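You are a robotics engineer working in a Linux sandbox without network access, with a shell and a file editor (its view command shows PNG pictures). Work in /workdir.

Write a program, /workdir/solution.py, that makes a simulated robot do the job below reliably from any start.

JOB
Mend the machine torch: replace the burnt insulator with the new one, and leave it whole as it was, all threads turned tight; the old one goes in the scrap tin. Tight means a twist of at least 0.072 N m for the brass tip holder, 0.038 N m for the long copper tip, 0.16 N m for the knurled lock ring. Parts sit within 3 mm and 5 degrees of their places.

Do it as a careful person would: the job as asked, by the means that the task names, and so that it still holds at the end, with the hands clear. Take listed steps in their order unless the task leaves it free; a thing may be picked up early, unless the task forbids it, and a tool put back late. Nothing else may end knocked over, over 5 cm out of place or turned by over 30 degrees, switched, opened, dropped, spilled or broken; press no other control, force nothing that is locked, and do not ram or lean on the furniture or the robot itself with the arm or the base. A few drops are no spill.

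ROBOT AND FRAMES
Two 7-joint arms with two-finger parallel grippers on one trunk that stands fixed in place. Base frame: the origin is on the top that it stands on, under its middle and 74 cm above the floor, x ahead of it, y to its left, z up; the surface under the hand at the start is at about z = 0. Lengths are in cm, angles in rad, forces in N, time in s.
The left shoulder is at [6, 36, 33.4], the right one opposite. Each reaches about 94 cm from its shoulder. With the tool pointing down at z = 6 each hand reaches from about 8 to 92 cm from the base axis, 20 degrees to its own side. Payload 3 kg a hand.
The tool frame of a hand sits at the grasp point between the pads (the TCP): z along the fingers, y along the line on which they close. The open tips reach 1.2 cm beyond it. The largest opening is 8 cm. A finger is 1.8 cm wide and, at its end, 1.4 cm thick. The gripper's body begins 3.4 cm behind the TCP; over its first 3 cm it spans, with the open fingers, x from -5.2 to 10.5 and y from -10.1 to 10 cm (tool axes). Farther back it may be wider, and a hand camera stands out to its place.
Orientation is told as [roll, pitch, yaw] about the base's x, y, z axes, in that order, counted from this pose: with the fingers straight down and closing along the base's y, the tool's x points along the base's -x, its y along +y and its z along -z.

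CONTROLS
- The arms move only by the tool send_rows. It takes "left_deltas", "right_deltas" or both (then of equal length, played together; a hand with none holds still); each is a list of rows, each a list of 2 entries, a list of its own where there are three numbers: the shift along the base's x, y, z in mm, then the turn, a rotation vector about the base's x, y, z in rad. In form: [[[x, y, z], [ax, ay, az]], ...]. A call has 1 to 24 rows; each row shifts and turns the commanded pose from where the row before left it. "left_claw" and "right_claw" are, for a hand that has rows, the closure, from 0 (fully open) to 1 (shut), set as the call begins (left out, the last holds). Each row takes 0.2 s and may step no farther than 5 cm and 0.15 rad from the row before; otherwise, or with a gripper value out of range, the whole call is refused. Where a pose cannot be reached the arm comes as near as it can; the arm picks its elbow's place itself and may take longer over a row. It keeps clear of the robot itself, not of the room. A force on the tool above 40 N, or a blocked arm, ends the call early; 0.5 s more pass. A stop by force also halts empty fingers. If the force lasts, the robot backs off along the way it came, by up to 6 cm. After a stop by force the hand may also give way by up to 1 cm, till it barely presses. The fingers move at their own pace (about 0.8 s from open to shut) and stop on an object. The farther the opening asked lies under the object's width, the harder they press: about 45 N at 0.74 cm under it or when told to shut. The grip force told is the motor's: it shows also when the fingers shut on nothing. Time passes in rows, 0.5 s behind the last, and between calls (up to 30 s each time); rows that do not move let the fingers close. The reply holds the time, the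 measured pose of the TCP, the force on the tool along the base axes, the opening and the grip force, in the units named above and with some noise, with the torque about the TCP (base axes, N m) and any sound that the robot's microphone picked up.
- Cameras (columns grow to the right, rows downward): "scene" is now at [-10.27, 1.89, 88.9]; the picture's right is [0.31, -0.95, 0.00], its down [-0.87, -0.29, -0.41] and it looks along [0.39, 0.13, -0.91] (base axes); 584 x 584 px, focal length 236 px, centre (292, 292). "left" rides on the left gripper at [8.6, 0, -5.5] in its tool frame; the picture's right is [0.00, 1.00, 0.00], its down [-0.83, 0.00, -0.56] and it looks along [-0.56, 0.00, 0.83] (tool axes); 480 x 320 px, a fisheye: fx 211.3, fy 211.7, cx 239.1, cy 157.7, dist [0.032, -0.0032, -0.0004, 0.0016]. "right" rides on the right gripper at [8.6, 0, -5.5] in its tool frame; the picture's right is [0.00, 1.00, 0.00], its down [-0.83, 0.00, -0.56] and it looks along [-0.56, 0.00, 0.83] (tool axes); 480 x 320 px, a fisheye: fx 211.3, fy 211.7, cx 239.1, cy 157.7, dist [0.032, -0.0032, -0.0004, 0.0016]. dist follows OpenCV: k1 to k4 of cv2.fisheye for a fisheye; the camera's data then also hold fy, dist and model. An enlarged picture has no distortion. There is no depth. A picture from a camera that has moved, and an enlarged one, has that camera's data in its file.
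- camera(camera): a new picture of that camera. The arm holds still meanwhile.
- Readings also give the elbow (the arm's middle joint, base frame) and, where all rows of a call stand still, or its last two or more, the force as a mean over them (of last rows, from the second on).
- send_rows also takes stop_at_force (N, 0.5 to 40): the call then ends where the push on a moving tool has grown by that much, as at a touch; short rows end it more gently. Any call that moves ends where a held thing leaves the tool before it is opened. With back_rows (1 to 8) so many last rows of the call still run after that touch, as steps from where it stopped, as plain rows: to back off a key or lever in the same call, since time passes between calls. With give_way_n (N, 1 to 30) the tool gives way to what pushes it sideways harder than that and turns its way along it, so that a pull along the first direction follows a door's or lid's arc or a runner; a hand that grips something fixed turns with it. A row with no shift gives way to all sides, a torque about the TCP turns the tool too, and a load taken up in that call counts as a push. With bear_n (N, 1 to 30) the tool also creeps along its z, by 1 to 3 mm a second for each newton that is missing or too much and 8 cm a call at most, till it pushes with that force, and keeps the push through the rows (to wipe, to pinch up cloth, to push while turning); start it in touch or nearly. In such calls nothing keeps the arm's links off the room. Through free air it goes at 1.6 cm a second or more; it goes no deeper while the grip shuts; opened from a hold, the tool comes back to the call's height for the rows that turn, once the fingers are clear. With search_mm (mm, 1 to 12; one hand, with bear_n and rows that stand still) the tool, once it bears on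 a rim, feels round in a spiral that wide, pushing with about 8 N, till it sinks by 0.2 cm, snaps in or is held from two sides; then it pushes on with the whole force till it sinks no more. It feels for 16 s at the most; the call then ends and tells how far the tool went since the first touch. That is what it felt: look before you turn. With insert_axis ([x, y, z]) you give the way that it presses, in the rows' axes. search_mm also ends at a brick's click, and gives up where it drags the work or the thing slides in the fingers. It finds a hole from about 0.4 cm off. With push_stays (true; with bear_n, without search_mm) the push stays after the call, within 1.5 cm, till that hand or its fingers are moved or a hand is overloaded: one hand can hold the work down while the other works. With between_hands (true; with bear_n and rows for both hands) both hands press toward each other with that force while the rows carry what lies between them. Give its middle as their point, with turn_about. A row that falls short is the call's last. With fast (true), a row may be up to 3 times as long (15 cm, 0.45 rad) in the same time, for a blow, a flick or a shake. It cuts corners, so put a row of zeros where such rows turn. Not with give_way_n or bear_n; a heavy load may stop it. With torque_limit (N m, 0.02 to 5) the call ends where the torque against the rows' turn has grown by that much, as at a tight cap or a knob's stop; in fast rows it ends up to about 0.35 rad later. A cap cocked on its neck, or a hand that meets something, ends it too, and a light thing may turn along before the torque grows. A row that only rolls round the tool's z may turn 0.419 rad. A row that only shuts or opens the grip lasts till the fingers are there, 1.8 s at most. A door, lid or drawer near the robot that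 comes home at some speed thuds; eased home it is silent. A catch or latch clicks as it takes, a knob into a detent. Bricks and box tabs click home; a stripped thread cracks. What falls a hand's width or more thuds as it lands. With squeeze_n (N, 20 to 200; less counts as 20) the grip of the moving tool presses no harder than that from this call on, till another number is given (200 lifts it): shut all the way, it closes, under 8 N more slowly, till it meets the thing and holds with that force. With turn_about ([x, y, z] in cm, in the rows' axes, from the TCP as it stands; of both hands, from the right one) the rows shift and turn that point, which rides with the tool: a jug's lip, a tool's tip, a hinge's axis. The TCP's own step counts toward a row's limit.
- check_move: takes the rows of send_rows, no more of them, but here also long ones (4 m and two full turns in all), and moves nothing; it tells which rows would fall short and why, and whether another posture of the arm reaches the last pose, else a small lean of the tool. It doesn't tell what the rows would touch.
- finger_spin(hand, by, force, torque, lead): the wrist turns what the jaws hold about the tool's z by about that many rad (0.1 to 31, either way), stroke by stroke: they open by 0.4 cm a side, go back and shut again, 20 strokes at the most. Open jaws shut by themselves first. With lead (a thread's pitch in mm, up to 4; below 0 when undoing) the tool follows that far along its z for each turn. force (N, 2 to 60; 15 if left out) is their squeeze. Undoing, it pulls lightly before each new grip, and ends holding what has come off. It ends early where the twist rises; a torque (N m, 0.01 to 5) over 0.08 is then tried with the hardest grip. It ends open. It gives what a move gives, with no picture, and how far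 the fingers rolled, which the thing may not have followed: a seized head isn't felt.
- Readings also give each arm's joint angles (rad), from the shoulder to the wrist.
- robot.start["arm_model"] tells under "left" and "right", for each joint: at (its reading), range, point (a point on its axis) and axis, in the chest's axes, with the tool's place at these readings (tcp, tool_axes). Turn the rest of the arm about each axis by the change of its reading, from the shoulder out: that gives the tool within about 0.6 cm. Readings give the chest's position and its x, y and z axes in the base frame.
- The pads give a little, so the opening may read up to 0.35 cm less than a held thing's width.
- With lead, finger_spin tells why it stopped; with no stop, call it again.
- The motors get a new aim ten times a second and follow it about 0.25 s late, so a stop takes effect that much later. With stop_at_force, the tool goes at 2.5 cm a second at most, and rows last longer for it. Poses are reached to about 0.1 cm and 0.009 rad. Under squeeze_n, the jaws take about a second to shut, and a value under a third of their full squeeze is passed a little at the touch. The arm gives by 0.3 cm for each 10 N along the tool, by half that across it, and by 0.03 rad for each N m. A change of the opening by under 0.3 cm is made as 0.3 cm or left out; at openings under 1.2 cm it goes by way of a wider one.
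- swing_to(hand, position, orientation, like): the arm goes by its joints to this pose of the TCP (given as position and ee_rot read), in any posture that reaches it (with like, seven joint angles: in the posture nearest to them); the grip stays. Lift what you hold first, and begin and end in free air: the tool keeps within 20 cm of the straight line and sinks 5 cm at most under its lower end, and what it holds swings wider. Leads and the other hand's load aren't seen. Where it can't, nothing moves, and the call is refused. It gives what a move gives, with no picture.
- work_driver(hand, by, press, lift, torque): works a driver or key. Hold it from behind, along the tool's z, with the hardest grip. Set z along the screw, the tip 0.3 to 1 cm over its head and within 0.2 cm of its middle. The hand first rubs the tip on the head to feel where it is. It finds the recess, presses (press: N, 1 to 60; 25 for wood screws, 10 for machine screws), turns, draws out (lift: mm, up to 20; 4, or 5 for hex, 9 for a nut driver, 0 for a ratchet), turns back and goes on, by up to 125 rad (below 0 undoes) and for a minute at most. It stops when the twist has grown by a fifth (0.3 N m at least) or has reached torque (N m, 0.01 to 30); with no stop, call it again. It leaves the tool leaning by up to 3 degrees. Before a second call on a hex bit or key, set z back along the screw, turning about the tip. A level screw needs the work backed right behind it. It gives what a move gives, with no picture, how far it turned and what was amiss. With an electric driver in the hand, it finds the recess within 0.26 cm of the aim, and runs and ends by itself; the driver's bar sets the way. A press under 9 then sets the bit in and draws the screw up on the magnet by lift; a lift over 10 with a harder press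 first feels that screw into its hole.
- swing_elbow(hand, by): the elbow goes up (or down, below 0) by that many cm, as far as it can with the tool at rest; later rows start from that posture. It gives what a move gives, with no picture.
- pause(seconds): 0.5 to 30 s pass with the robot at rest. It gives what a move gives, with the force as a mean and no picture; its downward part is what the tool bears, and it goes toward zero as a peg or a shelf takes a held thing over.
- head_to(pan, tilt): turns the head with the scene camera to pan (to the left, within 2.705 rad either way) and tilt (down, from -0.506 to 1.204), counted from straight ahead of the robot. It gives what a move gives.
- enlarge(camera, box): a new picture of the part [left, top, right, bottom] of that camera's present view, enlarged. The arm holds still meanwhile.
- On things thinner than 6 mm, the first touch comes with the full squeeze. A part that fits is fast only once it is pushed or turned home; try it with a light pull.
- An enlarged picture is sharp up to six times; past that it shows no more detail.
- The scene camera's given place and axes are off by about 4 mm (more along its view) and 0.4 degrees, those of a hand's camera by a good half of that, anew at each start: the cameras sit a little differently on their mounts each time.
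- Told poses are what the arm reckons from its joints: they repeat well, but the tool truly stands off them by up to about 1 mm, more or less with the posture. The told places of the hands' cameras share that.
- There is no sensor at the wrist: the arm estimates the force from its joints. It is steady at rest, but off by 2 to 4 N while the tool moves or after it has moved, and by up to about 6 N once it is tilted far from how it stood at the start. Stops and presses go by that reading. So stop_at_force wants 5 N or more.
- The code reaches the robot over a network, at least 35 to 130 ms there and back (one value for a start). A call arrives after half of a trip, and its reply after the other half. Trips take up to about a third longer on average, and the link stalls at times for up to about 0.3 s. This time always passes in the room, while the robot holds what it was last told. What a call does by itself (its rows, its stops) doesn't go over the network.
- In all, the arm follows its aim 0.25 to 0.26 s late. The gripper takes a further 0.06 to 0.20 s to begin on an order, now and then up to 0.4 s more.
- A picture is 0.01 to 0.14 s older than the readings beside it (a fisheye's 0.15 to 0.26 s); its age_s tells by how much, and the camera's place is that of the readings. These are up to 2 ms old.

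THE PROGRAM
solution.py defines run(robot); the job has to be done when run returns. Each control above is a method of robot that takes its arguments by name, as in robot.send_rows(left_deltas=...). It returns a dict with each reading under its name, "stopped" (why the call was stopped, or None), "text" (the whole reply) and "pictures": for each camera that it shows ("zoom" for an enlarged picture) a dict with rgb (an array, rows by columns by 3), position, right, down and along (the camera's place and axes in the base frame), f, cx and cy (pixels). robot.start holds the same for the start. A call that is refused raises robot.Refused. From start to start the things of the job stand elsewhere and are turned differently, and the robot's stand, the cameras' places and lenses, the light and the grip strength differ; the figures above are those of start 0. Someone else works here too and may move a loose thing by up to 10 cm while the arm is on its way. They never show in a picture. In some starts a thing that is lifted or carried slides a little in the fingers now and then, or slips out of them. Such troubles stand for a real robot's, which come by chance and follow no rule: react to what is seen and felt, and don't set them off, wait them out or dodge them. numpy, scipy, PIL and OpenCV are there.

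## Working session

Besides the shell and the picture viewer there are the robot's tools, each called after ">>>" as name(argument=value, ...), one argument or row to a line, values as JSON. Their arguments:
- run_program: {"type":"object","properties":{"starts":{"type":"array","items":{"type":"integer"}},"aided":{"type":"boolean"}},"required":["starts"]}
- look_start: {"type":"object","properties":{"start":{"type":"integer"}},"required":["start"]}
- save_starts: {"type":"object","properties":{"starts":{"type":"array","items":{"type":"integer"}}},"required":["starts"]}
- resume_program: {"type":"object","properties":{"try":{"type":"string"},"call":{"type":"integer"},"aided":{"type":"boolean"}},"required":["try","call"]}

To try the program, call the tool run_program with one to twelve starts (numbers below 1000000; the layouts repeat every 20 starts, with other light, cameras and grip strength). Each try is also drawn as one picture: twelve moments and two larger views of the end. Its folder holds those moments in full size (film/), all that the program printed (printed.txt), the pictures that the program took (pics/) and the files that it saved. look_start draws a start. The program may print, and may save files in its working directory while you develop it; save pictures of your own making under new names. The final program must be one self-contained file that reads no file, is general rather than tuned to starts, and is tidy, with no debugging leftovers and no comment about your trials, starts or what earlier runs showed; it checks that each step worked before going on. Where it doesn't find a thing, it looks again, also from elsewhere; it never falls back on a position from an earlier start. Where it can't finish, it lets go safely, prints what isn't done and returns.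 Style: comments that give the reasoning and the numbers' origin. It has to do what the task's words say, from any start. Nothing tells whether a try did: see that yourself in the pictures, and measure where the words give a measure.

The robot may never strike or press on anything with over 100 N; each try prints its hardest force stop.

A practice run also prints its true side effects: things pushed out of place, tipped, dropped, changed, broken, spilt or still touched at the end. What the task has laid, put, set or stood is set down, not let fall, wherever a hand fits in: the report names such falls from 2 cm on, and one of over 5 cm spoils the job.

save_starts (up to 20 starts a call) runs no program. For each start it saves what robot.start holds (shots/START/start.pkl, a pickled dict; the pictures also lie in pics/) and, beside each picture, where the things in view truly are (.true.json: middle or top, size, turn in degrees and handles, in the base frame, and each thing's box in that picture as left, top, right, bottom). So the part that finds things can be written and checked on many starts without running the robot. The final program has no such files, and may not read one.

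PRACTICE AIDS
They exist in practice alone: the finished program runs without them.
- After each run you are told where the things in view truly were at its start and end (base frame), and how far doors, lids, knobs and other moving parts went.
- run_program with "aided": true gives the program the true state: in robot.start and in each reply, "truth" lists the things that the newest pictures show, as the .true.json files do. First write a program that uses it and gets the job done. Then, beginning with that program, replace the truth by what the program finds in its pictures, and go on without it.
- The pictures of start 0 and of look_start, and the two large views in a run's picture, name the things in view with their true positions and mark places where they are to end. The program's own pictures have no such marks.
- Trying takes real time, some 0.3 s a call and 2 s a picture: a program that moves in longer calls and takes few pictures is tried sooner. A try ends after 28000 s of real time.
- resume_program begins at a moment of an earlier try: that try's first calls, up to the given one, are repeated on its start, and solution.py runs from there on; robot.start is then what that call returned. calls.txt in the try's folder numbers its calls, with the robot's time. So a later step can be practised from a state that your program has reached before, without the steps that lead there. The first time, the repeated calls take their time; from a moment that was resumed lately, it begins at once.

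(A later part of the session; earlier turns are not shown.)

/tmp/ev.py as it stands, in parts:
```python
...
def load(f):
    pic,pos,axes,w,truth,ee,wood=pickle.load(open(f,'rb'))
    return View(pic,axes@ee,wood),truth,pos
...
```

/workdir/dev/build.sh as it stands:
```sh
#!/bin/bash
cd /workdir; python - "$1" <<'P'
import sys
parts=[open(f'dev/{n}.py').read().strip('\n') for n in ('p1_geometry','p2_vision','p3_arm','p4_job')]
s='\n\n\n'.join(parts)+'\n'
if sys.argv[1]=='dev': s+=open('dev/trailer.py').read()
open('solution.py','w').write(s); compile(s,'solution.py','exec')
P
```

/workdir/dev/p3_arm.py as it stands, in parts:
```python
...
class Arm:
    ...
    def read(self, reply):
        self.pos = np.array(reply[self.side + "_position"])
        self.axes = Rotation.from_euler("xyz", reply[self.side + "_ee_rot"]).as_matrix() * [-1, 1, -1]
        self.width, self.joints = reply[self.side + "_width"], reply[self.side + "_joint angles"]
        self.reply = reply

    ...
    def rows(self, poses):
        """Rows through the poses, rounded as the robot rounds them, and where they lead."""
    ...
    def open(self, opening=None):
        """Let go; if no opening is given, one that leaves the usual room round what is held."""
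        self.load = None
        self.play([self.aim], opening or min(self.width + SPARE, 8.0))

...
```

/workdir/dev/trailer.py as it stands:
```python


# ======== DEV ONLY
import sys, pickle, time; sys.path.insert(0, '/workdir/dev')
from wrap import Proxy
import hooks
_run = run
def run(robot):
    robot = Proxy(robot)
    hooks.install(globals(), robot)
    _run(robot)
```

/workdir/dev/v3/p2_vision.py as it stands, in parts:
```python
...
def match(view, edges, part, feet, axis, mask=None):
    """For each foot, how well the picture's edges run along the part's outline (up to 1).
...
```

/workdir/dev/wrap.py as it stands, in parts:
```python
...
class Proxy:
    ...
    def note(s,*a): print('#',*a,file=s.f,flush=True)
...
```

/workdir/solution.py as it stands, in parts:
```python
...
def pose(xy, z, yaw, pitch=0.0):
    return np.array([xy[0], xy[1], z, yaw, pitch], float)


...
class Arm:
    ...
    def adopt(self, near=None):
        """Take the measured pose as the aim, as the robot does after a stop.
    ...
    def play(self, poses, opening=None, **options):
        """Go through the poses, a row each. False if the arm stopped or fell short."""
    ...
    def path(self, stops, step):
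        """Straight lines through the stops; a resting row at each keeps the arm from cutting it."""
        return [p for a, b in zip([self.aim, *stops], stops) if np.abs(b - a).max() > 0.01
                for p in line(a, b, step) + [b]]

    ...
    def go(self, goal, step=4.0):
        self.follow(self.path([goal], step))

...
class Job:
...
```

```bash
cd /workdir && cp -r dev/v3 dev/v4 && cp dev/p[1-4]_*.py dev/v4/; python dev/sum.py 030 | cut -c1-200; grep -h '^# AXIS' runs/030_*/log.txt | cut -c1-60; grep -c 'swing_' runs/030_*/log.txt; grep -h 'old\[' runs/030_start79/log.txt | grep -o 'old\[[^]]*\] y[-0-9]* t[0-9]*' | tail -3
```

```text
030_start47 axis [ -10.5 -140.1] Ey -39.0 ins T T T T lv 7.08 7.87 10.0 9.60 5.48 4.42 fit 0.63 loc 0.58 picks 5 srch 1 untw 1
030_start59 axis [ 99.8 140.1] Ey -39.0 ins T T T T lv 7.11 7.93 9.99 9.54 5.39 4.81 fit 0.49 loc 0.6 picks 5 srch 1 untw 3
030_start60 axis [-20.  139.8] Ey -39.0 ins T T T T lv 6.93 7.96 10.0 9.60 5.39 4.36 fit 0.57 loc 0.61 picks 4 srch 1 untw 3
030_start68 axis [-0.7  0.1] Ey -40.0 ins T T T T lv 6.93 7.00 7.00 7.03 7.90 9.87 9.51 5.48 4.87 fit 0.09 loc 0.61 picks 5 srch 2 untw 3
     L351 pick Setback the gas diffuser is not where it was
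030_start69 axis [ -48.6 -130.3] Ey -37.0 ins T T T T lv 7.11 7.99 10.0 9.60 5.48 4.45 fit 0.56 loc 0.61 picks 5 srch 1 untw 1
030_start71 axis [-1.1 -0.2] Ey -56.0 ins T T T T lv 7.08 7.87 10.0 9.66 5.48 4.48 fit 0.46 loc 0.58 picks 5 srch 1 untw 2
030_start72 axis [-130.1  -51.3] Ey -39.0 ins T T T T lv 7.14 7.99 10.1 9.72 5.51 4.63 fit 0.5 loc 0.58 picks 5 srch 1 untw 1
030_start73 axis [141.3  40.1] Ey -38.0 ins T T T T lv 7.08 7.96 10.0 9.54 5.39 4.57 fit 0.58 loc 0.61 picks 5 srch 1 untw 1
030_start75 axis [ -59. -130.] Ey -37.0 ins T T T T lv 7.02 8.02 10.0 9.63 5.39 4.75 fit 0.52 loc 0.58 picks 5 srch 1 untw 2
030_start76 axis [ -20.1 -140.3] Ey -44.0 ins T T T T lv 6.24 6.15 6.12 7.05 7.99 9.96 9.54 5.42 4.81 fit 0.08 loc 0.62 picks 6 srch 2 untw 3
     L346 pick Setback the new insulator is not where it was
030_start77 axis [-0.2  0.1] Ey -37.0 ins T T T T lv 7.05 8.02 10.0 9.60 5.39 5.26 4.87 fit 0.56 loc 0.61 picks 5 srch 1 untw 0
030_start79 axis [101. 140.] Ey -39.0 ins T T T T lv 7.11 7.96 10.0 9.63 5.42 4.72 fit 0.56 loc 0.59 picks 5 srch 1 untw 2
# AXIS [31.96 -1.98] [31.98 -1.99] [array([ 0.14, -0.11, -0.
# AXIS [31.98 -1.99] [31.95 -2.01] [array([ 0.14, -0.11, -0.
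# AXIS [27.03  3.01] [27.03  2.98] [array([-0.19, -0.13,  0.
# AXIS [27.03  2.98] [26.98  3.01] [array([-0.19, -0.13,  0.
# AXIS [31.99 -2.02] [32.   -2.03] [array([-0.21, -0.01, -0.
# AXIS [32.   -2.03] [32.   -2.02] [array([-0.21, -0.01, -0.
# AXIS [31.82  8.01] [31.93  8.01] [array([-0.18,  0.  ,  0.
# AXIS [31.93  8.01] [32.  8.] [array([-0.18,  0.  ,  0.  ])
# AXIS [31.99 -2.03] [32.   -2.05] [array([0.13, 0.1 , 0.02]
# AXIS [32.   -2.05] [32.04 -2.03] [array([0.13, 0.1 , 0.02]
# AXIS [31.89 -2.03] [31.89 -2.02] [array([-0.18,  0.17,  0.
# AXIS [31.89 -2.02] [31.96 -1.97] [array([-0.18,  0.17,  0.
# AXIS [26.9  -2.05] [26.94 -2.02] [array([-0.12,  0.23, -0.
# AXIS [26.94 -2.02] [26.99 -2.03] [array([-0.12,  0.23, -0.
# AXIS [32.02 -7.01] [31.99 -6.99] [array([-0.31, -0.07,  0.
# AXIS [31.99 -6.99] [32.03 -6.99] [array([-0.31, -0.07,  0.
# AXIS [27.07 -7.  ] [27.03 -7.02] [array([-0.12, -0.05,  0.
# AXIS [27.03 -7.02] [27. -7.] [array([-0.12, -0.05,  0.11])
# AXIS [ 32.   -12.04] [ 32.05 -12.02] [array([ 0.  , -0.02,
# AXIS [ 32.05 -12.02] [ 31.99 -12.03] [array([ 0.  , -0.02,
# AXIS [ 32. -12.] [ 31.98 -11.99] [array([-0.18, -0.01,  0.
# AXIS [ 31.98 -11.99] [ 32.   -11.96] [array([-0.18, -0.01,
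# AXIS [27.    2.99] [26.99  3.  ] [array([-0.45,  0.  , -0.
# AXIS [26.99  3.  ] [27.  3.] [array([-0.45,  0.  , -0.02])
runs/030_start47/log.txt:1
runs/030_start59/log.txt:3
runs/030_start60/log.txt:3
runs/030_start68/log.txt:3
runs/030_start69/log.txt:1
runs/030_start71/log.txt:2
runs/030_start72/log.txt:1
runs/030_start73/log.txt:1
runs/030_start75/log.txt:2
runs/030_start76/log.txt:3
runs/030_start77/log.txt:0
runs/030_start79/log.txt:2
old[29.7,18.9,6.0] y-67 t0
old[29.7,19.7,2.4] y-67 t0
old[29.7,19.8,0.9] y-67 t0
```

```bash
cd /workdir && grep -n 'E\[[-0-9]*,-[45][0-9]' runs/030_start71/log.txt | sed -E 's/ F\[[^]]*\] T\[[^]]*\]//' | cut -c1-150 | head -20; echo; grep -n -B6 -A3 '^# >> untwist' runs/030_start71/log.txt | sed -E 's/ F\[[^]]*\] T\[[^]]*\]//' | cut -c1-150; for r in 019_start4 019_start8; do grep -n -i 'limit\|passed' runs/$r/log.txt | head -2 | cut -c1-260; done
```

```text
325:244 send_r r t517.1 p[39.81,-18.08,26.0] e[0.004,0.003,0.848] w3.28 g0.0 E[12,-54,60] Q[-1.6,0.7,2.1,2.6,-0.7,1.1,0.2]   
327:245 send_r r t518.9 p[39.81,-18.01,39.5] e[-0.002,0.0,0.85] w3.28 g0.1 E[10,-56,59] Q[-1.7,0.8,2.4,2.4,-0.5,1.4,0.1]   
328:246 swing_ r t523.8 p[39.8,-18.0,39.5] e[-0.002,0.0,0.848] w3.28 g0.1 E[-2,-41,65] Q[0.5,-0.6,-0.0,2.4,-0.0,1.2,-0.4] position=[39.81, -18.01, 39.

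59-43 send_r l t57.7 p[31.9,-1.99,11.27] e[0.002,0.0,-1.759] w4.21 g0.1 E[22,31,62] Q[-0.1,0.3,1.0,2.5,-0.6,0.5,-0.4]   
60-44 send_r l t58.9 p[31.9,-2.04,17.52] e[0.002,0.0,-1.759] w4.21 g0.0 E[15,32,65] Q[-0.6,0.2,1.5,2.5,-0.3,0.6,-0.6]   
61-# AXIS [31.89 -2.03] [31.89 -2.02] [array([-0.18,  0.17,  0.24]), array([-0.22,  0.12,  0.17])]
62-# >> insist unscrew lock ring
63-# >> undo lock ring 0.00
64-# >> engage lock ring 5.40
65:# >> untwist
66-45 send_r l t61.3 p[31.89,-2.02,39.52] e[0.004,0.0,-1.759] w4.21 g0.0 E[17,44,63] Q[-1.1,0.5,2.2,2.2,-0.4,1.3,-0.4]   
67-46 swing_ l t65.6 p[31.88,-2.01,39.55] e[0.002,0.002,-1.759] w4.21 g0.1 E[5,37,66] Q[1.0,-0.3,0.0,2.2,0.0,1.2,-0.8] position=[31.89, -2.02, 39.52] 
68-47 check_ l  every row is in reach 
--
320-242 enlarg r camera=right box=[187, 104, 300, 217]  
321-# fit_upright burnt [22.1,11.88,0.4] 2.00 -> (0.87,[22.04,11.96,0.4],[0.0,0.0,1.0])
322-# >> insist put_on new
323-# >> put_on new
324-243 check_ r  every row is in reach 
325-244 send_r r t517.1 p[39.81,-18.08,26.0] e[0.004,0.003,0.848] w3.28 g0.0 E[12,-54,60] Q[-1.6,0.7,2.1,2.6,-0.7,1.1,0.2]   
326:# >> untwist
327-245 send_r r t518.9 p[39.81,-18.01,39.5] e[-0.002,0.0,0.85] w3.28 g0.1 E[10,-56,59] Q[-1.7,0.8,2.4,2.4,-0.5,1.4,0.1]   
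328-246 swing_ r t523.8 p[39.8,-18.0,39.5] e[-0.002,0.0,0.848] w3.28 g0.1 E[-2,-41,65] Q[0.5,-0.6,-0.0,2.4,-0.0,1.2,-0.4] position=[39.81, -18.01, 39.
329-247 check_ r  every row is in reach 
290:260 send_r r t673.2 p[32.03,8.27,5.6] e[0.012,0.875,1.486] F[1.1,-0.9,3.3] T[-0.11,-0.51,0.09] w3.85 g17.8 squeeze_n=20 torque_limit=0.4  ring[32.0,8.0,5.4] y69 t0
292:262 send_r r t682.9 p[32.03,8.21,5.63] e[0.012,0.876,1.494] F[0.1,-0.7,3.7] T[-0.15,-0.28,0.38] w3.82 g17.5 squeeze_n=20 torque_limit=0.4  ring[32.0,8.0,5.4] y-50 t0
308:276 send_r r t681.1 p[31.96,8.33,5.65] e[0.009,0.871,1.743] F[-0.4,6.0,3.7] T[-0.29,-0.04,0.2] w3.76 g18.0 squeeze_n=20 torque_limit=0.4  ring[32.0,8.0,5.4] y-13 t0
310:278 send_r r t690.1 p[31.97,8.28,5.56] e[0.011,0.871,1.745] F[2.2,6.1,0.5] T[-0.27,0.0,0.4] w3.7 g18.2 squeeze_n=20 torque_limit=0.4  ring[32.0,8.0,5.4] y-117 t0
```

```bash
cd /workdir && for r in runs/030_*; do grep -B1 -A0 ' swing_' $r/log.txt | grep -v '^--' | sed -E 's/ F\[[^]]*\] T\[[^]]*\]//; s/ position=.*//; s/ e\[[^]]*\]//; s/ g[0-9.]*//' | cut -c1-120; done
```

```text
45 send_r l t61.2 p[31.92,-2.0,39.55] w4.22 E[18,44,63] Q[-1.1,0.6,2.2,2.2,-0.5,1.3,-0.4]   
46 swing_ l t65.7 p[31.95,-2.02,39.54] w4.22 E[5,37,66] Q[1.0,-0.3,0.0,2.2,0.0,1.2,-0.8]
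214 send_r l t460.9 p[26.93,3.01,39.48] w1.57 E[-10,33,62] Q[0.2,-0.7,0.7,2.4,0.4,1.3,0.9]   tip[26.9,3.0,40.9] y-76 t0
215 swing_ l t462.6 p[26.9,3.03,39.45] w1.57 E[-3,41,64] Q[0.7,-0.6,0.3,2.4,0.1,1.2,1.1]
291 send_r l t586.8 p[33.2,-6.43,39.52] w3.53 E[22,40,61] Q[2.4,-0.6,-1.2,2.1,-0.6,1.4,-1.9]   
292 swing_ l t589.6 p[33.21,-6.46,39.55] w3.53 E[8,34,66] Q[1.2,-0.2,-0.2,2.1,-0.0,1.2,-2.3]
327 send_r l t643.3 p[26.92,2.97,39.48] w1.9 E[16,50,61] Q[1.9,-0.7,-0.7,2.4,-0.5,1.4,0.4]   dif[26.9,3.0,38.8] y179 t0
328 swing_ l t645.0 p[26.89,2.95,39.49] w1.9 E[6,46,64] Q[1.4,-0.6,-0.3,2.4,-0.2,1.3,0.1]
45 send_r l t59.1 p[31.97,-2.04,39.49] w4.22 E[17,43,63] Q[-1.1,0.5,2.2,2.2,-0.4,1.3,-0.4]   
46 swing_ l t63.5 p[31.95,-2.06,39.49] w4.22 E[5,37,66] Q[1.0,-0.3,0.0,2.2,0.0,1.2,-0.8]
263 send_r l t521.1 p[29.28,-0.89,39.45] w1.9 E[19,46,62] Q[2.1,-0.6,-0.9,2.3,-0.5,1.3,0.7]   dif[29.2,-0.9,38.9] y-165 
264 swing_ l t522.9 p[29.23,-0.9,39.44] w1.9 E[8,42,66] Q[1.4,-0.4,-0.3,2.3,-0.1,1.2,0.4]
286 send_r l t554.1 p[32.42,3.65,39.52] w1.82 E[15,48,62] Q[1.8,-0.6,-0.8,2.3,-0.5,1.3,0.8]   hol[32.3,3.7,39.1] y154 t0
287 swing_ l t556.2 p[32.42,3.63,39.53] w1.82 E[4,42,65] Q[1.0,-0.4,-0.1,2.4,-0.1,1.2,0.5]
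195 send_r r t430.9 p[31.95,7.95,39.45] w1.58 E[25,-40,59] Q[-0.6,0.7,1.9,2.0,-0.7,1.4,-2.4]   tip[31.9,7.9,40.9] y138 t
196 swing_ r t434.9 p[31.95,7.92,39.41] w1.58 E[8,-33,66] Q[1.1,-0.1,-0.0,2.1,-0.0,1.2,-2.9]
302 send_r r t580.8 p[33.28,-1.67,39.51] w1.91 E[-8,-26,61] Q[-0.2,-0.7,0.9,2.3,0.5,1.4,-1.4]   dif[33.3,-1.7,38.9] y123
303 swing_ r t582.8 p[33.31,-1.66,39.48] w1.91 E[0,-36,66] Q[0.5,-0.4,0.3,2.3,0.1,1.2,-1.1]
325 send_r r t615.3 p[31.98,3.34,39.55] w1.84 E[-3,-29,64] Q[-0.1,-0.5,0.9,2.2,0.4,1.3,-0.8]   hol[31.9,3.3,39.1] y-96 t
326 swing_ r t617.6 p[31.99,3.35,39.51] w1.84 E[4,-35,66] Q[0.8,-0.3,0.2,2.2,0.1,1.2,-0.5]
45 send_r l t62.7 p[32.0,-2.09,39.49] w4.22 E[18,44,62] Q[-1.0,0.6,2.2,2.2,-0.5,1.3,-0.4]   
46 swing_ l t67.1 p[31.98,-2.1,39.52] w4.22 E[5,37,66] Q[1.0,-0.3,0.0,2.2,0.0,1.2,-0.8]
45 send_r l t61.3 p[31.89,-2.02,39.52] w4.21 E[17,44,63] Q[-1.1,0.5,2.2,2.2,-0.4,1.3,-0.4]   
46 swing_ l t65.6 p[31.88,-2.01,39.55] w4.21 E[5,37,66] Q[1.0,-0.3,0.0,2.2,0.0,1.2,-0.8]
245 send_r r t518.9 p[39.81,-18.01,39.5] w3.28 E[10,-56,59] Q[-1.7,0.8,2.4,2.4,-0.5,1.4,0.1]   
246 swing_ r t523.8 p[39.8,-18.0,39.5] w3.28 E[-2,-41,65] Q[0.5,-0.6,-0.0,2.4,-0.0,1.2,-0.4]
45 send_r l t59.8 p[26.89,-2.01,39.51] w4.25 E[-8,31,63] Q[0.1,-0.6,0.8,2.3,0.4,1.3,-1.2]   
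46 swing_ l t61.6 p[26.92,-2.01,39.53] w4.25 E[1,38,66] Q[0.8,-0.4,0.3,2.3,0.1,1.2,-0.9]
36 send_r l t44.5 p[31.98,-6.92,39.45] w8.01 E[18,39,64] Q[-0.9,0.4,2.0,2.1,-0.4,1.3,-1.3]   
37 swing_ l t48.6 p[31.99,-6.95,39.4] w8.01 E[7,34,66] Q[1.0,-0.2,-0.0,2.1,-0.0,1.2,-1.6]
36 send_r l t42.8 p[27.1,-6.95,39.51] w8.0 E[-4,30,64] Q[0.0,-0.4,0.9,2.2,0.4,1.3,-1.9]   
37 swing_ l t45.0 p[27.15,-6.9,39.49] w8.0 E[5,35,66] Q[0.9,-0.3,0.2,2.2,0.1,1.2,-1.6]
269 send_r l t535.5 p[43.07,2.42,39.54] w3.56 E[2,27,64] Q[-0.4,-0.4,1.0,2.1,0.3,1.3,-0.8]   
270 swing_ l t537.7 p[43.05,2.41,39.53] w3.56 E[7,34,66] Q[0.5,-0.2,0.2,2.1,0.0,1.2,-0.6]
11 send_r r t11.5 p[23.97,14.02,39.48] w8.01 E[0,-28,64] Q[-0.1,-0.3,1.2,2.0,0.3,1.3,1.0]   
12 swing_ r t14.3 p[23.95,14.07,39.52] w8.01 E[7,-31,66] Q[1.1,-0.1,0.2,2.0,0.0,1.2,1.2]
38 send_r l t48.2 p[31.94,-11.97,39.49] w8.01 E[20,35,63] Q[-0.5,0.4,1.8,1.9,-0.4,1.3,-1.3]   
39 swing_ l t51.9 p[31.92,-12.02,39.51] w8.01 E[9,30,65] Q[1.0,-0.0,0.1,2.0,-0.0,1.2,-1.6]
430 send_r l t814.5 p[32.96,-4.92,39.46] w2.62 E[17,40,64] Q[2.1,-0.4,-1.0,2.1,-0.4,1.3,0.8]   noz[33.0,-4.9,38.0] y-148
431 swing_ l t817.0 p[32.96,-4.91,39.46] w2.62 E[7,35,66] Q[1.1,-0.2,-0.1,2.1,-0.0,1.2,0.5]
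226 send_r l t488.9 p[26.98,3.06,39.46] w1.86 E[-11,33,61] Q[0.1,-0.7,0.7,2.4,0.5,1.4,-0.4]   
227 swing_ l t490.7 p[26.93,3.07,39.44] w1.86 E[-2,41,65] Q[0.7,-0.5,0.2,2.4,0.1,1.2,-0.1]
323 send_r l t631.6 p[28.26,0.38,39.49] w1.92 E[17,47,62] Q[2.0,-0.6,-0.8,2.3,-0.4,1.3,0.4]   dif[28.2,0.4,38.9] y-178 t
324 swing_ l t633.5 p[28.28,0.42,39.44] w1.92 E[6,43,65] Q[1.3,-0.5,-0.3,2.4,-0.1,1.2,0.2]
```

```bash
cd /workdir && for r in 019_start4 019_start8; do grep -n 'stopped' runs/$r/log.txt | grep -v 'as much as was asked' | grep -v 'twist\|torque' | head -3 | cut -c1-330; done; ls runs | grep -E '^02[0-3]' | head -30; sed -n '312,326p' runs/030_start71/log.txt | sed -E 's/ F\[[^]]*\] T\[[^]]*\]//' | cut -c1-150
```

```text
306:275 send_r r t713.5 p[36.01,-9.35,37.88] e[-0.012,0.002,0.689] F[-0.1,0.7,-0.1] T[-0.13,-0.01,0.18] w5.04 g0.0  the right forearm leant on something, up to 109 N|hardest press of base, trunk or arm so far: 61 N|stops so far: 1|stopped in row 14 (right hand): the arm was blocked (forearm on something outside); the commanded p
324:291 send_r r t719.2 p[36.05,-9.36,37.88] e[0.0,-0.005,0.689] F[0.6,-0.7,1.5] T[-0.04,0.08,-0.1] w5.01 g0.0  the right forearm leant on something, up to 111 N|hardest press of base, trunk or arm so far: 61 N|stops so far: 1|stopped in row 13 (right hand): the arm was blocked (forearm on something outside); the commanded pose 
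020_start4
020_start6
021_start20
021_start21
021_start22
021_start23
021_start24
021_start25
021_start26
021_start27
021_start28
021_start29
021_start30
021_start5
022_start5
023_start4
236 send_r r t509.4 p[22.14,11.81,1.81] e[0.0,0.0,1.913] w1.87 g20.4 E[27,-21,53] Q[0.4,0.7,0.7,2.3,-1.0,0.5,0.0] stop_at_force=6 stopped in row 7 (ri
# feel_to 1.50 6 -> True
237 send_r r t510.4 p[22.14,11.8,1.8] e[0.0,0.0,1.913] w3.28 g0.1 E[27,-21,53] Q[0.4,0.7,0.7,2.3,-1.0,0.5,0.0]   
238 send_r r t511.3 p[22.14,11.81,3.67] e[0.0,0.0,1.913] w3.28 g0.0 E[26,-22,54] Q[0.4,0.7,0.8,2.3,-1.0,0.6,-0.0]   
239 check_ r  every row is in reach 
240 send_r r t513.4 p[22.1,11.87,6.99] e[0.0,0.0,1.913] w3.28 g0.1 E[25,-23,57] Q[0.3,0.6,0.8,2.3,-0.9,0.6,-0.1]   
241 camera r camera=right  
# locate is_red A A A -> ([22.18,11.95,0.92],0.59)
242 enlarg r camera=right box=[187, 104, 300, 217]  
# fit_upright burnt [22.1,11.88,0.4] 2.00 -> (0.87,[22.04,11.96,0.4],[0.0,0.0,1.0])
# >> insist put_on new
# >> put_on new
243 check_ r  every row is in reach 
244 send_r r t517.1 p[39.81,-18.08,26.0] e[0.004,0.003,0.848] w3.28 g0.0 E[12,-54,60] Q[-1.6,0.7,2.1,2.6,-0.7,1.1,0.2]   
# >> untwist
```

```bash
cd /workdir && grep -h 'leant' runs/02[0-3]_start[46]/log.txt | head -4 | cut -c1-250; grep -B3 -A2 'leant' runs/020_start4/log.txt | head -12 | cut -c1-200;  cat dev/kin.py; python - <<'P'
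import pickle,glob
s=pickle.load(open(sorted(glob.glob('/workdir/shots/*/start.pkl'))[0],'rb'))
print(s['arm_model']['right'])
P
```

```text
import sys; sys.path.insert(0,'/workdir/dev')
from lib import *
S=pickle.load(open('/workdir/shots/0/start.pkl','rb'))
def rot(a,t):
    K=np.array([[0,-a[2],a[1]],[a[2],0,-a[0]],[-a[1],a[0],0]]); return np.eye(3)+np.sin(t)*K+(1-np.cos(t))*K@K
def fk(h,q):
    m=S['arm_model'][h]; R=np.eye(3); t=np.array(S['chest position'],float); P=[];A=[]
    for i in range(7):
        a=np.array(m['axis'][i]); a/=np.linalg.norm(a); p=np.array(m['point'][i])
        P.append(R@p+t); A.append(R@a)
        Q=rot(a,q[i]-m['at'][i]); t=t+R@(p-Q@p); R=R@Q
    return R@np.array(m['tcp'])+t, R@np.array(m['tool_axes']).T, np.array(P), np.array(A)
def ik(h,p,R,q,it=150,qref=None):
    rg=np.array(S['arm_model'][h]['range']); q=np.array(q,float)
    for _ in range(it):
        x,X,P,A=fk(h,q); e=np.r_[(p-x)/30,Rot.from_matrix(R@X.T).as_rotvec()]
        if np.abs(e).max()<2e-4: return q,True
        J=np.vstack([np.cross(A,x-P).T/30,A.T])
        W=np.diag(np.clip(np.minimum(q-rg[:,0],rg[:,1]-q)/.5,.02,1))
        dq=W@J.T@np.linalg.solve(J@W@J.T+1e-4*np.eye(6),e); dq*=min(1,.3/np.abs(dq).max())
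        q=np.clip(q+dq,rg[:,0]+.03,rg[:,1]-.03)
    return q,False
def slant(psi,th): return Rz(psi+np.pi)@Ry(th)@R0
if __name__=='__main__':
    print(slant(0,np.radians(50)).round(2))
    rng=np.random.default_rng(0)
    for T in ([27,-12],[32,-2],[32,8],[27,3]):
      for h in('right','left'):
        rg=np.array(S['arm_model'][h]['range']); out=[]
        for psi in range(-150,151,15):
            R=slant(np.radians(psi),np.radians(50)); best=None
            for k in range(8):
                q,ok=ik(h,np.array([*T,5.5]),R,np.array([.5,0,.3,2.5,0,.8,0])+rng.normal(size=7)*[.5,.4,.5,.2,1,.4,1.8],60)
                if ok:
                    P=fk(h,q)[2]; mg=np.minimum(q-rg[:,0],rg[:,1]-q).min()
                    if P[3][2]>45 and (best is None or mg>best[0]): best=(mg,q,P[4])
            if best: out.append(f"{psi}:{best[0]:.2f} q7={best[1][6]:.1f} w={best[2].round().astype(int).tolist()}")
        print(T,h,' | '.join(out))
{'at': [0.07714, 0.0473, 0.03316, 2.04832, -0.00262, 1.0479, 0.10996], 'range': [[-2.86234, 2.86234], [-1.72788, 1.72788], [-2.86234, 2.86234], [0.10472, 3.03687], [-2.86234, 2.86234], [-0.57596, 3.12414], [-3.64774, 2.07694]], 'point': [[6.0, -36.0, 0.0], [6.0, -36.0, 0.0], [7.49, -35.88, 31.57], [15.68, -34.98, 31.18], [52.82, -30.85, 19.08], [52.82, -30.85, 19.08], [61.55, -29.88, 8.36]], 'axis': [[0.0, 0.0, 1.0], [-0.077, 0.997, 0.0], [0.0472, 0.0036, 0.9989], [-0.11, 0.9939, 0.0016], [0.8601, 0.096, -0.501], [-0.1113, 0.9938, -0.0006], [-0.0017, -0.0008, -1.0]], 'slides': [False, False, False, False, False, False, False], 'tcp': [61.53, -29.89, -1.64], 'tool_axes': [[-1.0, -0.0016, 0.0017], [-0.0016, 1.0, -0.0008], [-0.0017, -0.0008, -1.0]]}
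```

View /workdir/runs/030_start71/film.png

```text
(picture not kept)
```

```bash
cd /workdir && cat > /tmp/el.py <<'P'
import re,sys,glob,numpy as np
for run in sorted(sum([glob.glob(f'/workdir/runs/{p}*') for p in sys.argv[1:]],[])):
    try: L=open(run+'/log.txt').read().split('\n')
    except: continue
    ty=None; rows=[]
    for l in L:
        m=re.match(r'# AXIS \[[^]]*\] \[([^]]*)\]',l)
        if m and ty is None: ty=float(m[1].split()[1])
        m=re.match(r'(\d+) (send_r|swing_) ([lr]) t\S+ p\[([^]]*)\].* E\[([^]]*)\] Q\[([^]]*)\]',l)
        if m: rows.append((int(m[1]),m[3],[round(float(v)) for v in m[4].split(',')],[int(v) for v in m[5].split(',')],m[6]))
    out=run.split('/')[-1]+f' ty {ty and round(ty)}'
    for h,s in (('r',-1),('l',1)):
        R=[r for r in rows if r[1]==h]
        if not R: continue
        k=int(np.argmax([s*r[3][1] for r in R])); r=R[k]
        if h=='r': out+=f' gap {r[3][1]-((ty or 0)-65):.0f}'
        if s*r[3][1]>42: out+=f' | {h} #{r[0]} {R[k-1][2]} E{R[k-1][3][1]} q3={R[k-1][4].split(",")[2]} -> {r[2]} E{r[3][1]} Q{r[4][:13]}'
    print(out)
P
python /tmp/el.py 026 027 028 030 | cut -c1-210
```

```text
026_start41 ty -12 gap 40 | l #492 [32, -12, 18] E22 q3=-0.4 -> [48, 29, 33] E46 Q0.9,-0.5,-0.7
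026_start42 ty -7 gap 35 | l #293 [15, 1, 15] E34 q3=-0.4 -> [40, 27, 29] E49 Q0.8,-0.7,-0.5
026_start43 ty -12 gap 40 | l #493 [32, -12, 18] E21 q3=-0.5 -> [49, 28, 33] E48 Q1.1,-0.5,-0.8
026_start45 ty -7 gap 35 | l #558 [27, -7, 18] E26 q3=-0.7 -> [49, 32, 34] E51 Q1.1,-0.6,-0.9
026_start46 ty -12 gap 39
026_start47 ty -2 gap 28 | l #531 [32, -2, 18] E29 q3=-0.9 -> [51, 36, 35] E52 Q1.1,-0.6,-1.0
026_start48 ty None gap 25
026_start53 ty -7 gap 28 | r #12 [24, 14, 36] E-30 q3=0.1 -> [24, -2, 36] E-44 Q1.1,-0.5,-0.0 | l #478 [32, -7, 18] E24 q3=-0.7 -> [50, 32, 34] E51 Q1.1,-0.6,-0.9
026_start54 ty None gap 28
026_start55 ty -7 gap 34 | l #329 [24, 2, 36] E49 q3=-0.7 -> [52, 39, 38] E63 Q1.5,-1.1,-1.1
026_start57 ty -12 gap 40 | l #484 [32, -12, 18] E22 q3=-0.3 -> [48, 29, 33] E46 Q0.9,-0.5,-0.7
026_start58 ty 3 gap 18 | r #375 [41, 20, 14] E-15 q3=-0.0 -> [24, -2, 36] E-44 Q1.1,-0.5,-0.0
027_start60 ty -2 gap 20 | r #157 [24, 0, 36] E-44 q3=-0.3 -> [38, -19, 37] E-47 Q0.8,-0.6,-0.3 | l #140 [24, 0, 36] E44 q3=-0.3 -> [38, 19, 37] E47 Q0.8,-0.6,-0.3
027_start62 ty -7 gap 24 | r #165 [24, 0, 36] E-44 q3=-0.3 -> [38, -19, 37] E-48 Q0.9,-0.7,-0.3
027_start66 ty -12 gap 30 | r #23 [27, -12, 18] E-46 q3=-0.6 -> [45, -32, 31] E-47 Q0.8,-0.6,-0.6 | l #359 [24, 0, 36] E44 q3=-0.3 -> [38, 19, 37] E48 Q0.9,-0.7,-0.3
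027_start69 ty -2 gap 30 | l #382 [20, -10, 14] E23 q3=-0.2 -> [44, 27, 31] E46 Q0.8,-0.5,-0.5
027_start74 ty -7 gap 24 | r #671 [24, 0, 40] E-45 q3=-0.3 -> [38, -19, 39] E-48 Q0.9,-0.7,-0.3 | l #644 [24, 0, 36] E47 q3=-0.7 -> [38, 19, 37] E53 Q1.2,-0.8,-0.6
027_start78 ty 3 gap 15 | r #340 [24, 0, 36] E-44 q3=-0.3 -> [38, -19, 37] E-47 Q0.8,-0.6,-0.3 | l #151 [27, 3, 19] E42 q3=2.0 -> [27, 3, 23] E45 Q-1.1,0.6,2.1,
028_start61 ty -12 gap 41 | l #483 [32, -12, 18] E21 q3=-0.6 -> [48, 29, 33] E50 Q1.1,-0.6,-0.9
028_start62 ty -7 gap 35 | l #631 [27, -7, 18] E27 q3=-0.5 -> [49, 32, 34] E49 Q1.0,-0.6,-0.8
028_start63 ty -12 gap 40 | l #511 [32, -12, 17] E20 q3=-0.7 -> [48, 29, 33] E51 Q1.2,-0.6,-0.9
028_start64 ty 8 gap 17
028_start65 ty -7 gap 36 | l #340 [40, 22, 4] E46 q3=-2.2 -> [40, 22, 21] E54 Q1.4,-0.7,-1.1
028_start66 ty -12 gap 30 | r #23 [27, -12, 18] E-46 q3=-0.7 -> [45, -32, 31] E-47 Q0.8,-0.6,-0.6 | l #722 [27, -12, 18] E22 q3=-0.7 -> [47, 29, 33] E53 Q1.2,-0.7,-0.9
028_start67 ty -2 gap 28 | l #594 [32, -2, 18] E29 q3=-0.6 -> [51, 36, 35] E49 Q1.0,-0.5,-0.9
028_start68 ty 8 gap 14 | r #495 [32, 1, 27] E-40 q3=2.2 -> [32, 1, 33] E-43 Q-1.2,0.5,2.3,
028_start70 ty -2 gap 29 | l #569 [32, -2, 18] E29 q3=-0.8 -> [51, 36, 35] E51 Q1.1,-0.6,-1.0
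028_start71 ty -2 gap 30 | l #545 [32, -2, 18] E29 q3=-0.6 -> [51, 36, 35] E49 Q1.0,-0.5,-0.9
028_start74 ty -7 gap 35 | l #246 [52, 31, 33] E48 q3=-1.0 -> [54, 42, 38] E50 Q1.1,-0.5,-1.0
028_start78 ty 3 gap 22 | l #303 [54, 42, 38] E46 q3=-0.9 -> [40, 18, 26] E50 Q1.3,-0.6,-0.8
030_start47 ty -2 gap 28 | l #510 [32, -2, 18] E29 q3=-0.7 -> [51, 36, 35] E51 Q1.1,-0.6,-0.9
030_start59 ty 3 gap 23 | l #289 [54, 42, 38] E48 q3=-1.0 -> [44, 18, 26] E50 Q1.5,-0.6,-1.0
030_start60 ty -2 gap 28 | l #286 [32, 4, 17] E36 q3=-1.2 -> [32, 4, 40] E48 Q1.8,-0.6,-0.8
030_start68 ty 8 gap 17
030_start69 ty -2 gap 30 | l #505 [32, -2, 18] E29 q3=-0.6 -> [51, 36, 35] E48 Q1.0,-0.5,-0.9
030_start71 ty -2 gap 11 | r #245 [40, -18, 26] E-54 q3=2.1 -> [40, -18, 40] E-56 Q-1.7,0.8,2.4, | l #512 [32, -2, 18] E29 q3=-0.5 -> [51, 36, 35] E47 Q0.9,-0.5,-0.8
030_start72 ty -2 gap 28
030_start73 ty -7 gap 34 | l #496 [32, -7, 18] E24 q3=-0.7 -> [50, 32, 34] E51 Q1.1,-0.6,-0.9
030_start75 ty -7 gap 35
030_start76 ty -12 gap 33 | r #25 [32, -12, 18] E-41 q3=-0.6 -> [47, -33, 32] E-44 Q0.6,-0.5,-0.5 | l #547 [32, -12, 18] E20 q3=-0.7 -> [48, 28, 33] E50 Q1.2,-0.6,-0.9
030_start77 ty -12 gap 40 | l #502 [32, -12, 18] E21 q3=-0.5 -> [48, 28, 33] E47 Q1.0,-0.5,-0.7
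030_start79 ty 3 gap 23 | l #323 [28, 0, 15] E32 q3=-1.4 -> [28, 0, 39] E47 Q2.0,-0.6,-0.8
```

```bash
cd /workdir && ls runs/020_start4 runs/023_start4; tail -30 runs/020_start4/log.txt | sed -E 's/ T\[[^]]*\]//' | cut -c1-200; grep -h 'leant\|blocked' runs/*/log.txt | cut -c1-260 | head; sed -n '303,306p' runs/019_start4/log.txt | cut -c1-160
```

```text
runs/020_start4:
calls.txt
film
film.png
log.txt
pics
printed.txt
solution.py
v003_survey0.pkl
v005_survey1.pkl
v009_cal.pkl
v011_cal.pkl
v013_cal.pkl
v015_cal.pkl

runs/023_start4:
calls.txt
film
film.png
log.txt
pics
printed.txt
solution.py
16 send_r r t33.9 p[32.03,8.01,18.01] e[0.0,-0.005,1.04] F[-0.1,0.4,1.7] w5.0 g0.0 E[14,-27,64] Q[0.5,0.1,0.5,2.4,-0.1,0.7,0.1]   
17 send_r r t35.9 p[32.09,8.27,18.22] e[0.007,0.871,1.478] F[0.2,0.0,0.5] w5.0 g0.0 E[21,-16,54] Q[0.8,0.7,0.4,1.6,-0.4,1.8,-0.1]   
18 check_ r  every row is in reach 
# psi [-96.  24.]
19 send_r r t41.6 p[32.01,8.23,5.57] e[0.005,0.873,1.476] F[0.5,1.1,2.5] w5.0 g0.0 E[24,-13,48] Q[0.8,0.9,0.4,1.6,-0.5,1.6,-0.1] stop_at_force=15  
20 send_r r t43.3 p[31.88,8.2,5.63] e[0.005,0.873,2.176] F[1.3,1.3,1.2] w5.0 g0.0 E[20,-13,52] Q[0.9,0.7,0.4,1.9,-0.9,1.4,-0.3]   
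21 send_r r t45.0 p[31.78,8.08,5.54] e[0.002,0.875,2.871] F[2.0,1.5,2.5] w5.0 g0.1 E[18,-16,56] Q[0.9,0.6,0.4,2.2,-1.4,1.1,-0.5]   
22 send_r r t46.6 p[31.76,7.92,5.57] e[-0.001,0.876,-2.714] F[1.1,0.8,2.2] w5.0 g0.1 E[19,-20,59] Q[0.8,0.4,0.3,2.4,-2.2,0.8,-0.4]   
23 send_r r t48.3 p[31.75,8.02,5.61] e[0.002,0.871,2.871] F[2.9,0.9,1.9] w5.0 g0.0 E[18,-16,56] Q[0.9,0.6,0.4,2.2,-1.4,1.1,-0.5]   
24 send_r r t49.9 p[31.87,8.2,5.6] e[0.0,0.873,2.167] F[1.1,1.1,0.4] w5.0 g0.0 E[20,-13,52] Q[0.9,0.7,0.4,1.9,-0.9,1.4,-0.3]   
25 send_r r t51.5 p[32.08,8.28,5.6] e[-0.002,0.871,1.47] F[-0.5,0.7,-0.3] w5.0 g0.2 E[23,-12,48] Q[0.8,0.9,0.4,1.6,-0.5,1.6,-0.1]   
26 send_r r t55.2 p[31.8,7.93,5.52] e[-0.005,0.871,-2.717] F[2.1,1.1,1.2] w5.0 g0.0 E[18,-19,59] Q[0.8,0.4,0.3,2.4,-2.2,0.7,-0.4]   
27 send_r r t58.8 p[32.02,8.26,5.63] e[0.0,0.869,1.47] F[0.3,0.5,0.6] w5.0 g0.1 E[23,-13,48] Q[0.8,0.9,0.4,1.6,-0.5,1.6,-0.1]   
28 send_r r t62.5 p[31.77,7.88,5.58] e[-0.003,0.871,-2.718] F[1.5,0.0,1.7] w5.0 g0.1 E[18,-19,59] Q[0.8,0.4,0.3,2.4,-2.2,0.7,-0.4]   
29 send_r r t66.2 p[32.0,8.26,5.56] e[0.007,0.869,1.477] F[-0.2,1.2,1.3] w5.0 g0.1 E[23,-12,48] Q[0.9,0.9,0.3,1.6,-0.5,1.6,-0.1]   
30 send_r r t67.8 p[31.87,8.22,5.57] e[0.002,0.869,2.178] F[1.4,1.8,1.3] w5.0 g0.0 E[20,-13,52] Q[0.9,0.7,0.4,1.9,-0.9,1.4,-0.3]   
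31 send_r r t69.4 p[31.79,8.04,5.55] e[0.002,0.875,2.871] F[1.5,2.7,1.5] w5.0 g0.0 E[18,-16,56] Q[0.9,0.5,0.4,2.2,-1.4,1.1,-0.5]   
32 send_r r t71.1 p[31.82,7.88,5.58] e[0.006,0.873,-2.714] F[1.9,1.2,2.5] w5.0 g0.0 E[18,-19,59] Q[0.8,0.4,0.3,2.4,-2.2,0.7,-0.4]   
33 send_r r t72.7 p[31.74,8.08,5.59] e[0.0,0.871,2.866] F[3.5,1.3,1.7] w5.0 g0.0 E[18,-16,56] Q[0.9,0.5,0.4,2.2,-1.4,1.1,-0.5]   
34 send_r r t74.3 p[31.91,8.16,5.61] e[0.002,0.869,2.175] F[0.7,2.4,1.5] w5.0 g0.0 E[20,-13,52] Q[0.9,0.7,0.4,1.9,-0.9,1.4,-0.3]   
35 send_r r t75.9 p[31.99,8.23,5.57] e[-0.004,0.869,1.466] F[0.5,0.8,-0.4] w5.0 g0.0 E[23,-12,48] Q[0.9,0.9,0.3,1.6,-0.4,1.6,-0.1]   
36 send_r r t76.9 p[32.01,8.25,5.59] e[-0.004,0.869,1.47] F[0.8,0.7,-0.3] w5.0 g0.1 E[23,-12,48] Q[0.9,0.9,0.3,1.6,-0.5,1.6,-0.1] squeeze_n=25  
37 send_r r t78.7 p[32.0,8.22,18.23] e[-0.004,0.867,1.471] F[0.3,1.0,-0.7] w5.0 g0.0 E[20,-16,54] Q[0.8,0.6,0.4,1.6,-0.4,1.8,-0.1]   
38 send_r r t80.7 p[32.01,7.95,17.93] e[0.001,0.0,1.037] F[-0.7,0.6,-0.2] w5.0 g0.1 E[14,-27,64] Q[0.6,0.1,0.4,2.4,-0.1,0.7,0.1]   
39 swing_ r t81.6 p[32.01,7.97,17.95] e[0.002,0.0,1.04] F[-0.8,0.7,-0.3] w5.0 g0.0 E[14,-27,64] Q[0.6,0.1,0.4,2.4,-0.1,0.7,0.1] by=20 right hand out of reach, approached as far as the arm can: row 1 
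40 swing_ r t82.5 p[32.01,7.97,17.94] e[0.002,0.002,1.04] F[-0.7,0.7,-0.3] w5.0 g0.1 E[14,-27,64] Q[0.6,0.1,0.4,2.4,-0.1,0.7,0.1] by=20 right hand out of reach, approached as far as the arm can: row 1
41 send_r r t83.9 p[32.01,7.97,30.04] e[0.002,0.0,1.038] F[0.5,0.3,-0.5] w5.0 g0.1 E[8,-30,65] Q[0.6,-0.1,0.4,2.2,0.0,1.0,-0.0]   
42 send_r r t85.7 p[35.96,-15.01,30.1] e[0.004,-0.005,0.607] F[-0.6,1.5,-0.3] w5.0 g0.0 E[-3,-39,65] Q[0.4,-0.5,0.2,2.7,0.1,1.0,-0.1]   
43 send_r r t87.3 p[39.98,-28.05,32.03] e[0.0,0.002,-0.009] F[0.3,0.9,0.2] w5.0 g0.0 E[-6,-37,64] Q[0.2,-0.6,0.1,2.7,0.0,1.1,0.2]   
44 send_r r t88.9 p[43.94,-40.04,38.03] e[-0.002,0.002,-0.005] F[0.2,0.9,-0.1] w5.0 g0.0 E[-4,-37,65] Q[0.0,-0.6,-0.1,2.5,-0.1,1.2,-0.0]   
275 send_r r t713.5 p[36.01,-9.35,37.88] e[-0.012,0.002,0.689] F[-0.1,0.7,-0.1] T[-0.13,-0.01,0.18] w5.04 g0.0  the right forearm leant on something, up to 109 N|hardest press of base, trunk or arm so far: 61 N|stops so far: 1|stopped in row 14 (right hand): t
291 send_r r t719.2 p[36.05,-9.36,37.88] e[0.0,-0.005,0.689] F[0.6,-0.7,1.5] T[-0.04,0.08,-0.1] w5.01 g0.0  the right forearm leant on something, up to 111 N|hardest press of base, trunk or arm so far: 61 N|stops so far: 1|stopped in row 13 (right hand): the a
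289 send_r l t560.0 p[15.06,1.07,1.47] e[-0.003,0.004,-2.649] F[-0.9,-0.7,0.4] T[0.12,0.01,0.12] w3.35 g0.0 E[8,18,60] Q[1.5,0.3,-0.1,2.8,0.5,0.0,-1.7]  stops so far: 1|stopped in row 11 (left hand): the arm was blocked (arm near the robot's body); the command
# !! pick GiveUp the left arm did not get to [15.  1.  2.] (stopped in row 11 (left hand): the arm was blocked (arm near the robot's body); the commanded pose is now the measured one)
# !! put_on GiveUp the left arm did not get to [15.  1.  2.] (stopped in row 11 (left hand): the arm was blocked (arm near the robot's body); the commanded pose is now the measured one)
# !! insist GiveUp the left arm did not get to [15.  1.  2.] (stopped in row 11 (left hand): the arm was blocked (arm near the robot's body); the commanded pose is now the measured one)
273 send_r r t709.3 p[31.95,7.92,18.01] e[-0.009,0.002,1.039] F[0.1,0.0,0.8] T[-0.12,-0.05,0.07] w5.04 g0.1   
# STEP finish
274 enlarg r camera=right box=[185, 91, 295, 201]  
275 send_r r t713.5 p[36.01,-9.35,37.88] e[-0.012,0.002,0.689] F[-0.1,0.7,-0.1] T[-0.13,-0.01,0.18] w5.04 g0.0  the right forearm leant on something, up to 109 
```

```bash
cd /workdir && cat > dev/exp.sh <<'P'
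#!/bin/bash
# exp.sh FILE: solution.py = the program's classes + FILE's run (practice only)
cd /workdir; dev/build.sh; cat $1 dev/trailer.py >> solution.py
P
chmod +x dev/exp.sh; cat > /tmp/e1.py <<'P'

def run(robot):
    job=Job(robot); l,r=job.arms
    def slow(goal):
        for k in range(0,99,2):
            p=r.path([goal],4.0)[:2]
            if not p or not r.play(p): break
    l.go(pose([54,42],38,0))
    slow(pose([24,-2],36,0)); robot.note('A')
    slow(pose([24,14],36,0)); robot.note('B')
    slow(pose([24,0],36,3.6)); robot.note('C')
    slow(pose([38,-19],37,1.9)); robot.note('D')
    for k in range(14):
        rep=robot.swing_elbow(hand='right',by=-0.5); robot.note(rep['right_elbow'])
        if 'leant' in rep['text'] or 'blocked' in rep['text']: break
    r.read(robot.swing_elbow(hand='right',by=20)); r.adopt()
    slow(pose([24,-2],36,0)); robot.note('E')
    for k in range(14):
        rep=robot.swing_elbow(hand='right',by=-0.5); robot.note(rep['right_elbow'])
        if 'leant' in rep['text'] or 'blocked' in rep['text']: break
    r.read(robot.swing_elbow(hand='right',by=20)); r.adopt()
    slow(pose([54,-42],38,0)); robot.note('F')
P
dev/exp.sh /tmp/e1.py
```

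```text
(no output)
```

>>> run_program(
  starts=[4],
)

```text
start 4: the program ran to its end; ended at 71 s after 72 calls; force stops 0; side effects: none; picture: runs/031_start4/film.png
truly, at the start (base frame, cm): new insulator middle [16.3, 5.0, 0.5], turned 64.0 degrees; long copper nozzle middle [32.0, 8.0, 9.8], turned -90.0 degrees; long copper tip middle [32.0, 8.0, 12.5], turned -90.0 degrees; knurled lock ring middle [32.0, 8.0, 5.4], turned -90.0 degrees; scrap tin top [26.5, 26.5, 0.4], turned -70.0 degrees; torch leaflet middle [55.2, 3.8, 13.3], turned -93.0 degrees; mug middle [66.0, 56.0, 4.8], turned 50.0 degrees; scrap tin middle [26.5, 26.5, 1.5], turned -70.0 degrees
truly, at the end (base frame, cm): new insulator middle [16.3, 5.0, 0.5], turned 64.0 degrees; long copper nozzle middle [32.0, 8.0, 9.8], turned -90.0 degrees; long copper tip middle [32.0, 8.0, 12.5], turned -90.0 degrees; knurled lock ring middle [32.0, 8.0, 5.4], turned -90.0 degrees; scrap tin top [26.5, 26.5, 0.4], turned -70.0 degrees; mug middle [66.0, 56.0, 4.8], turned 50.0 degrees
```

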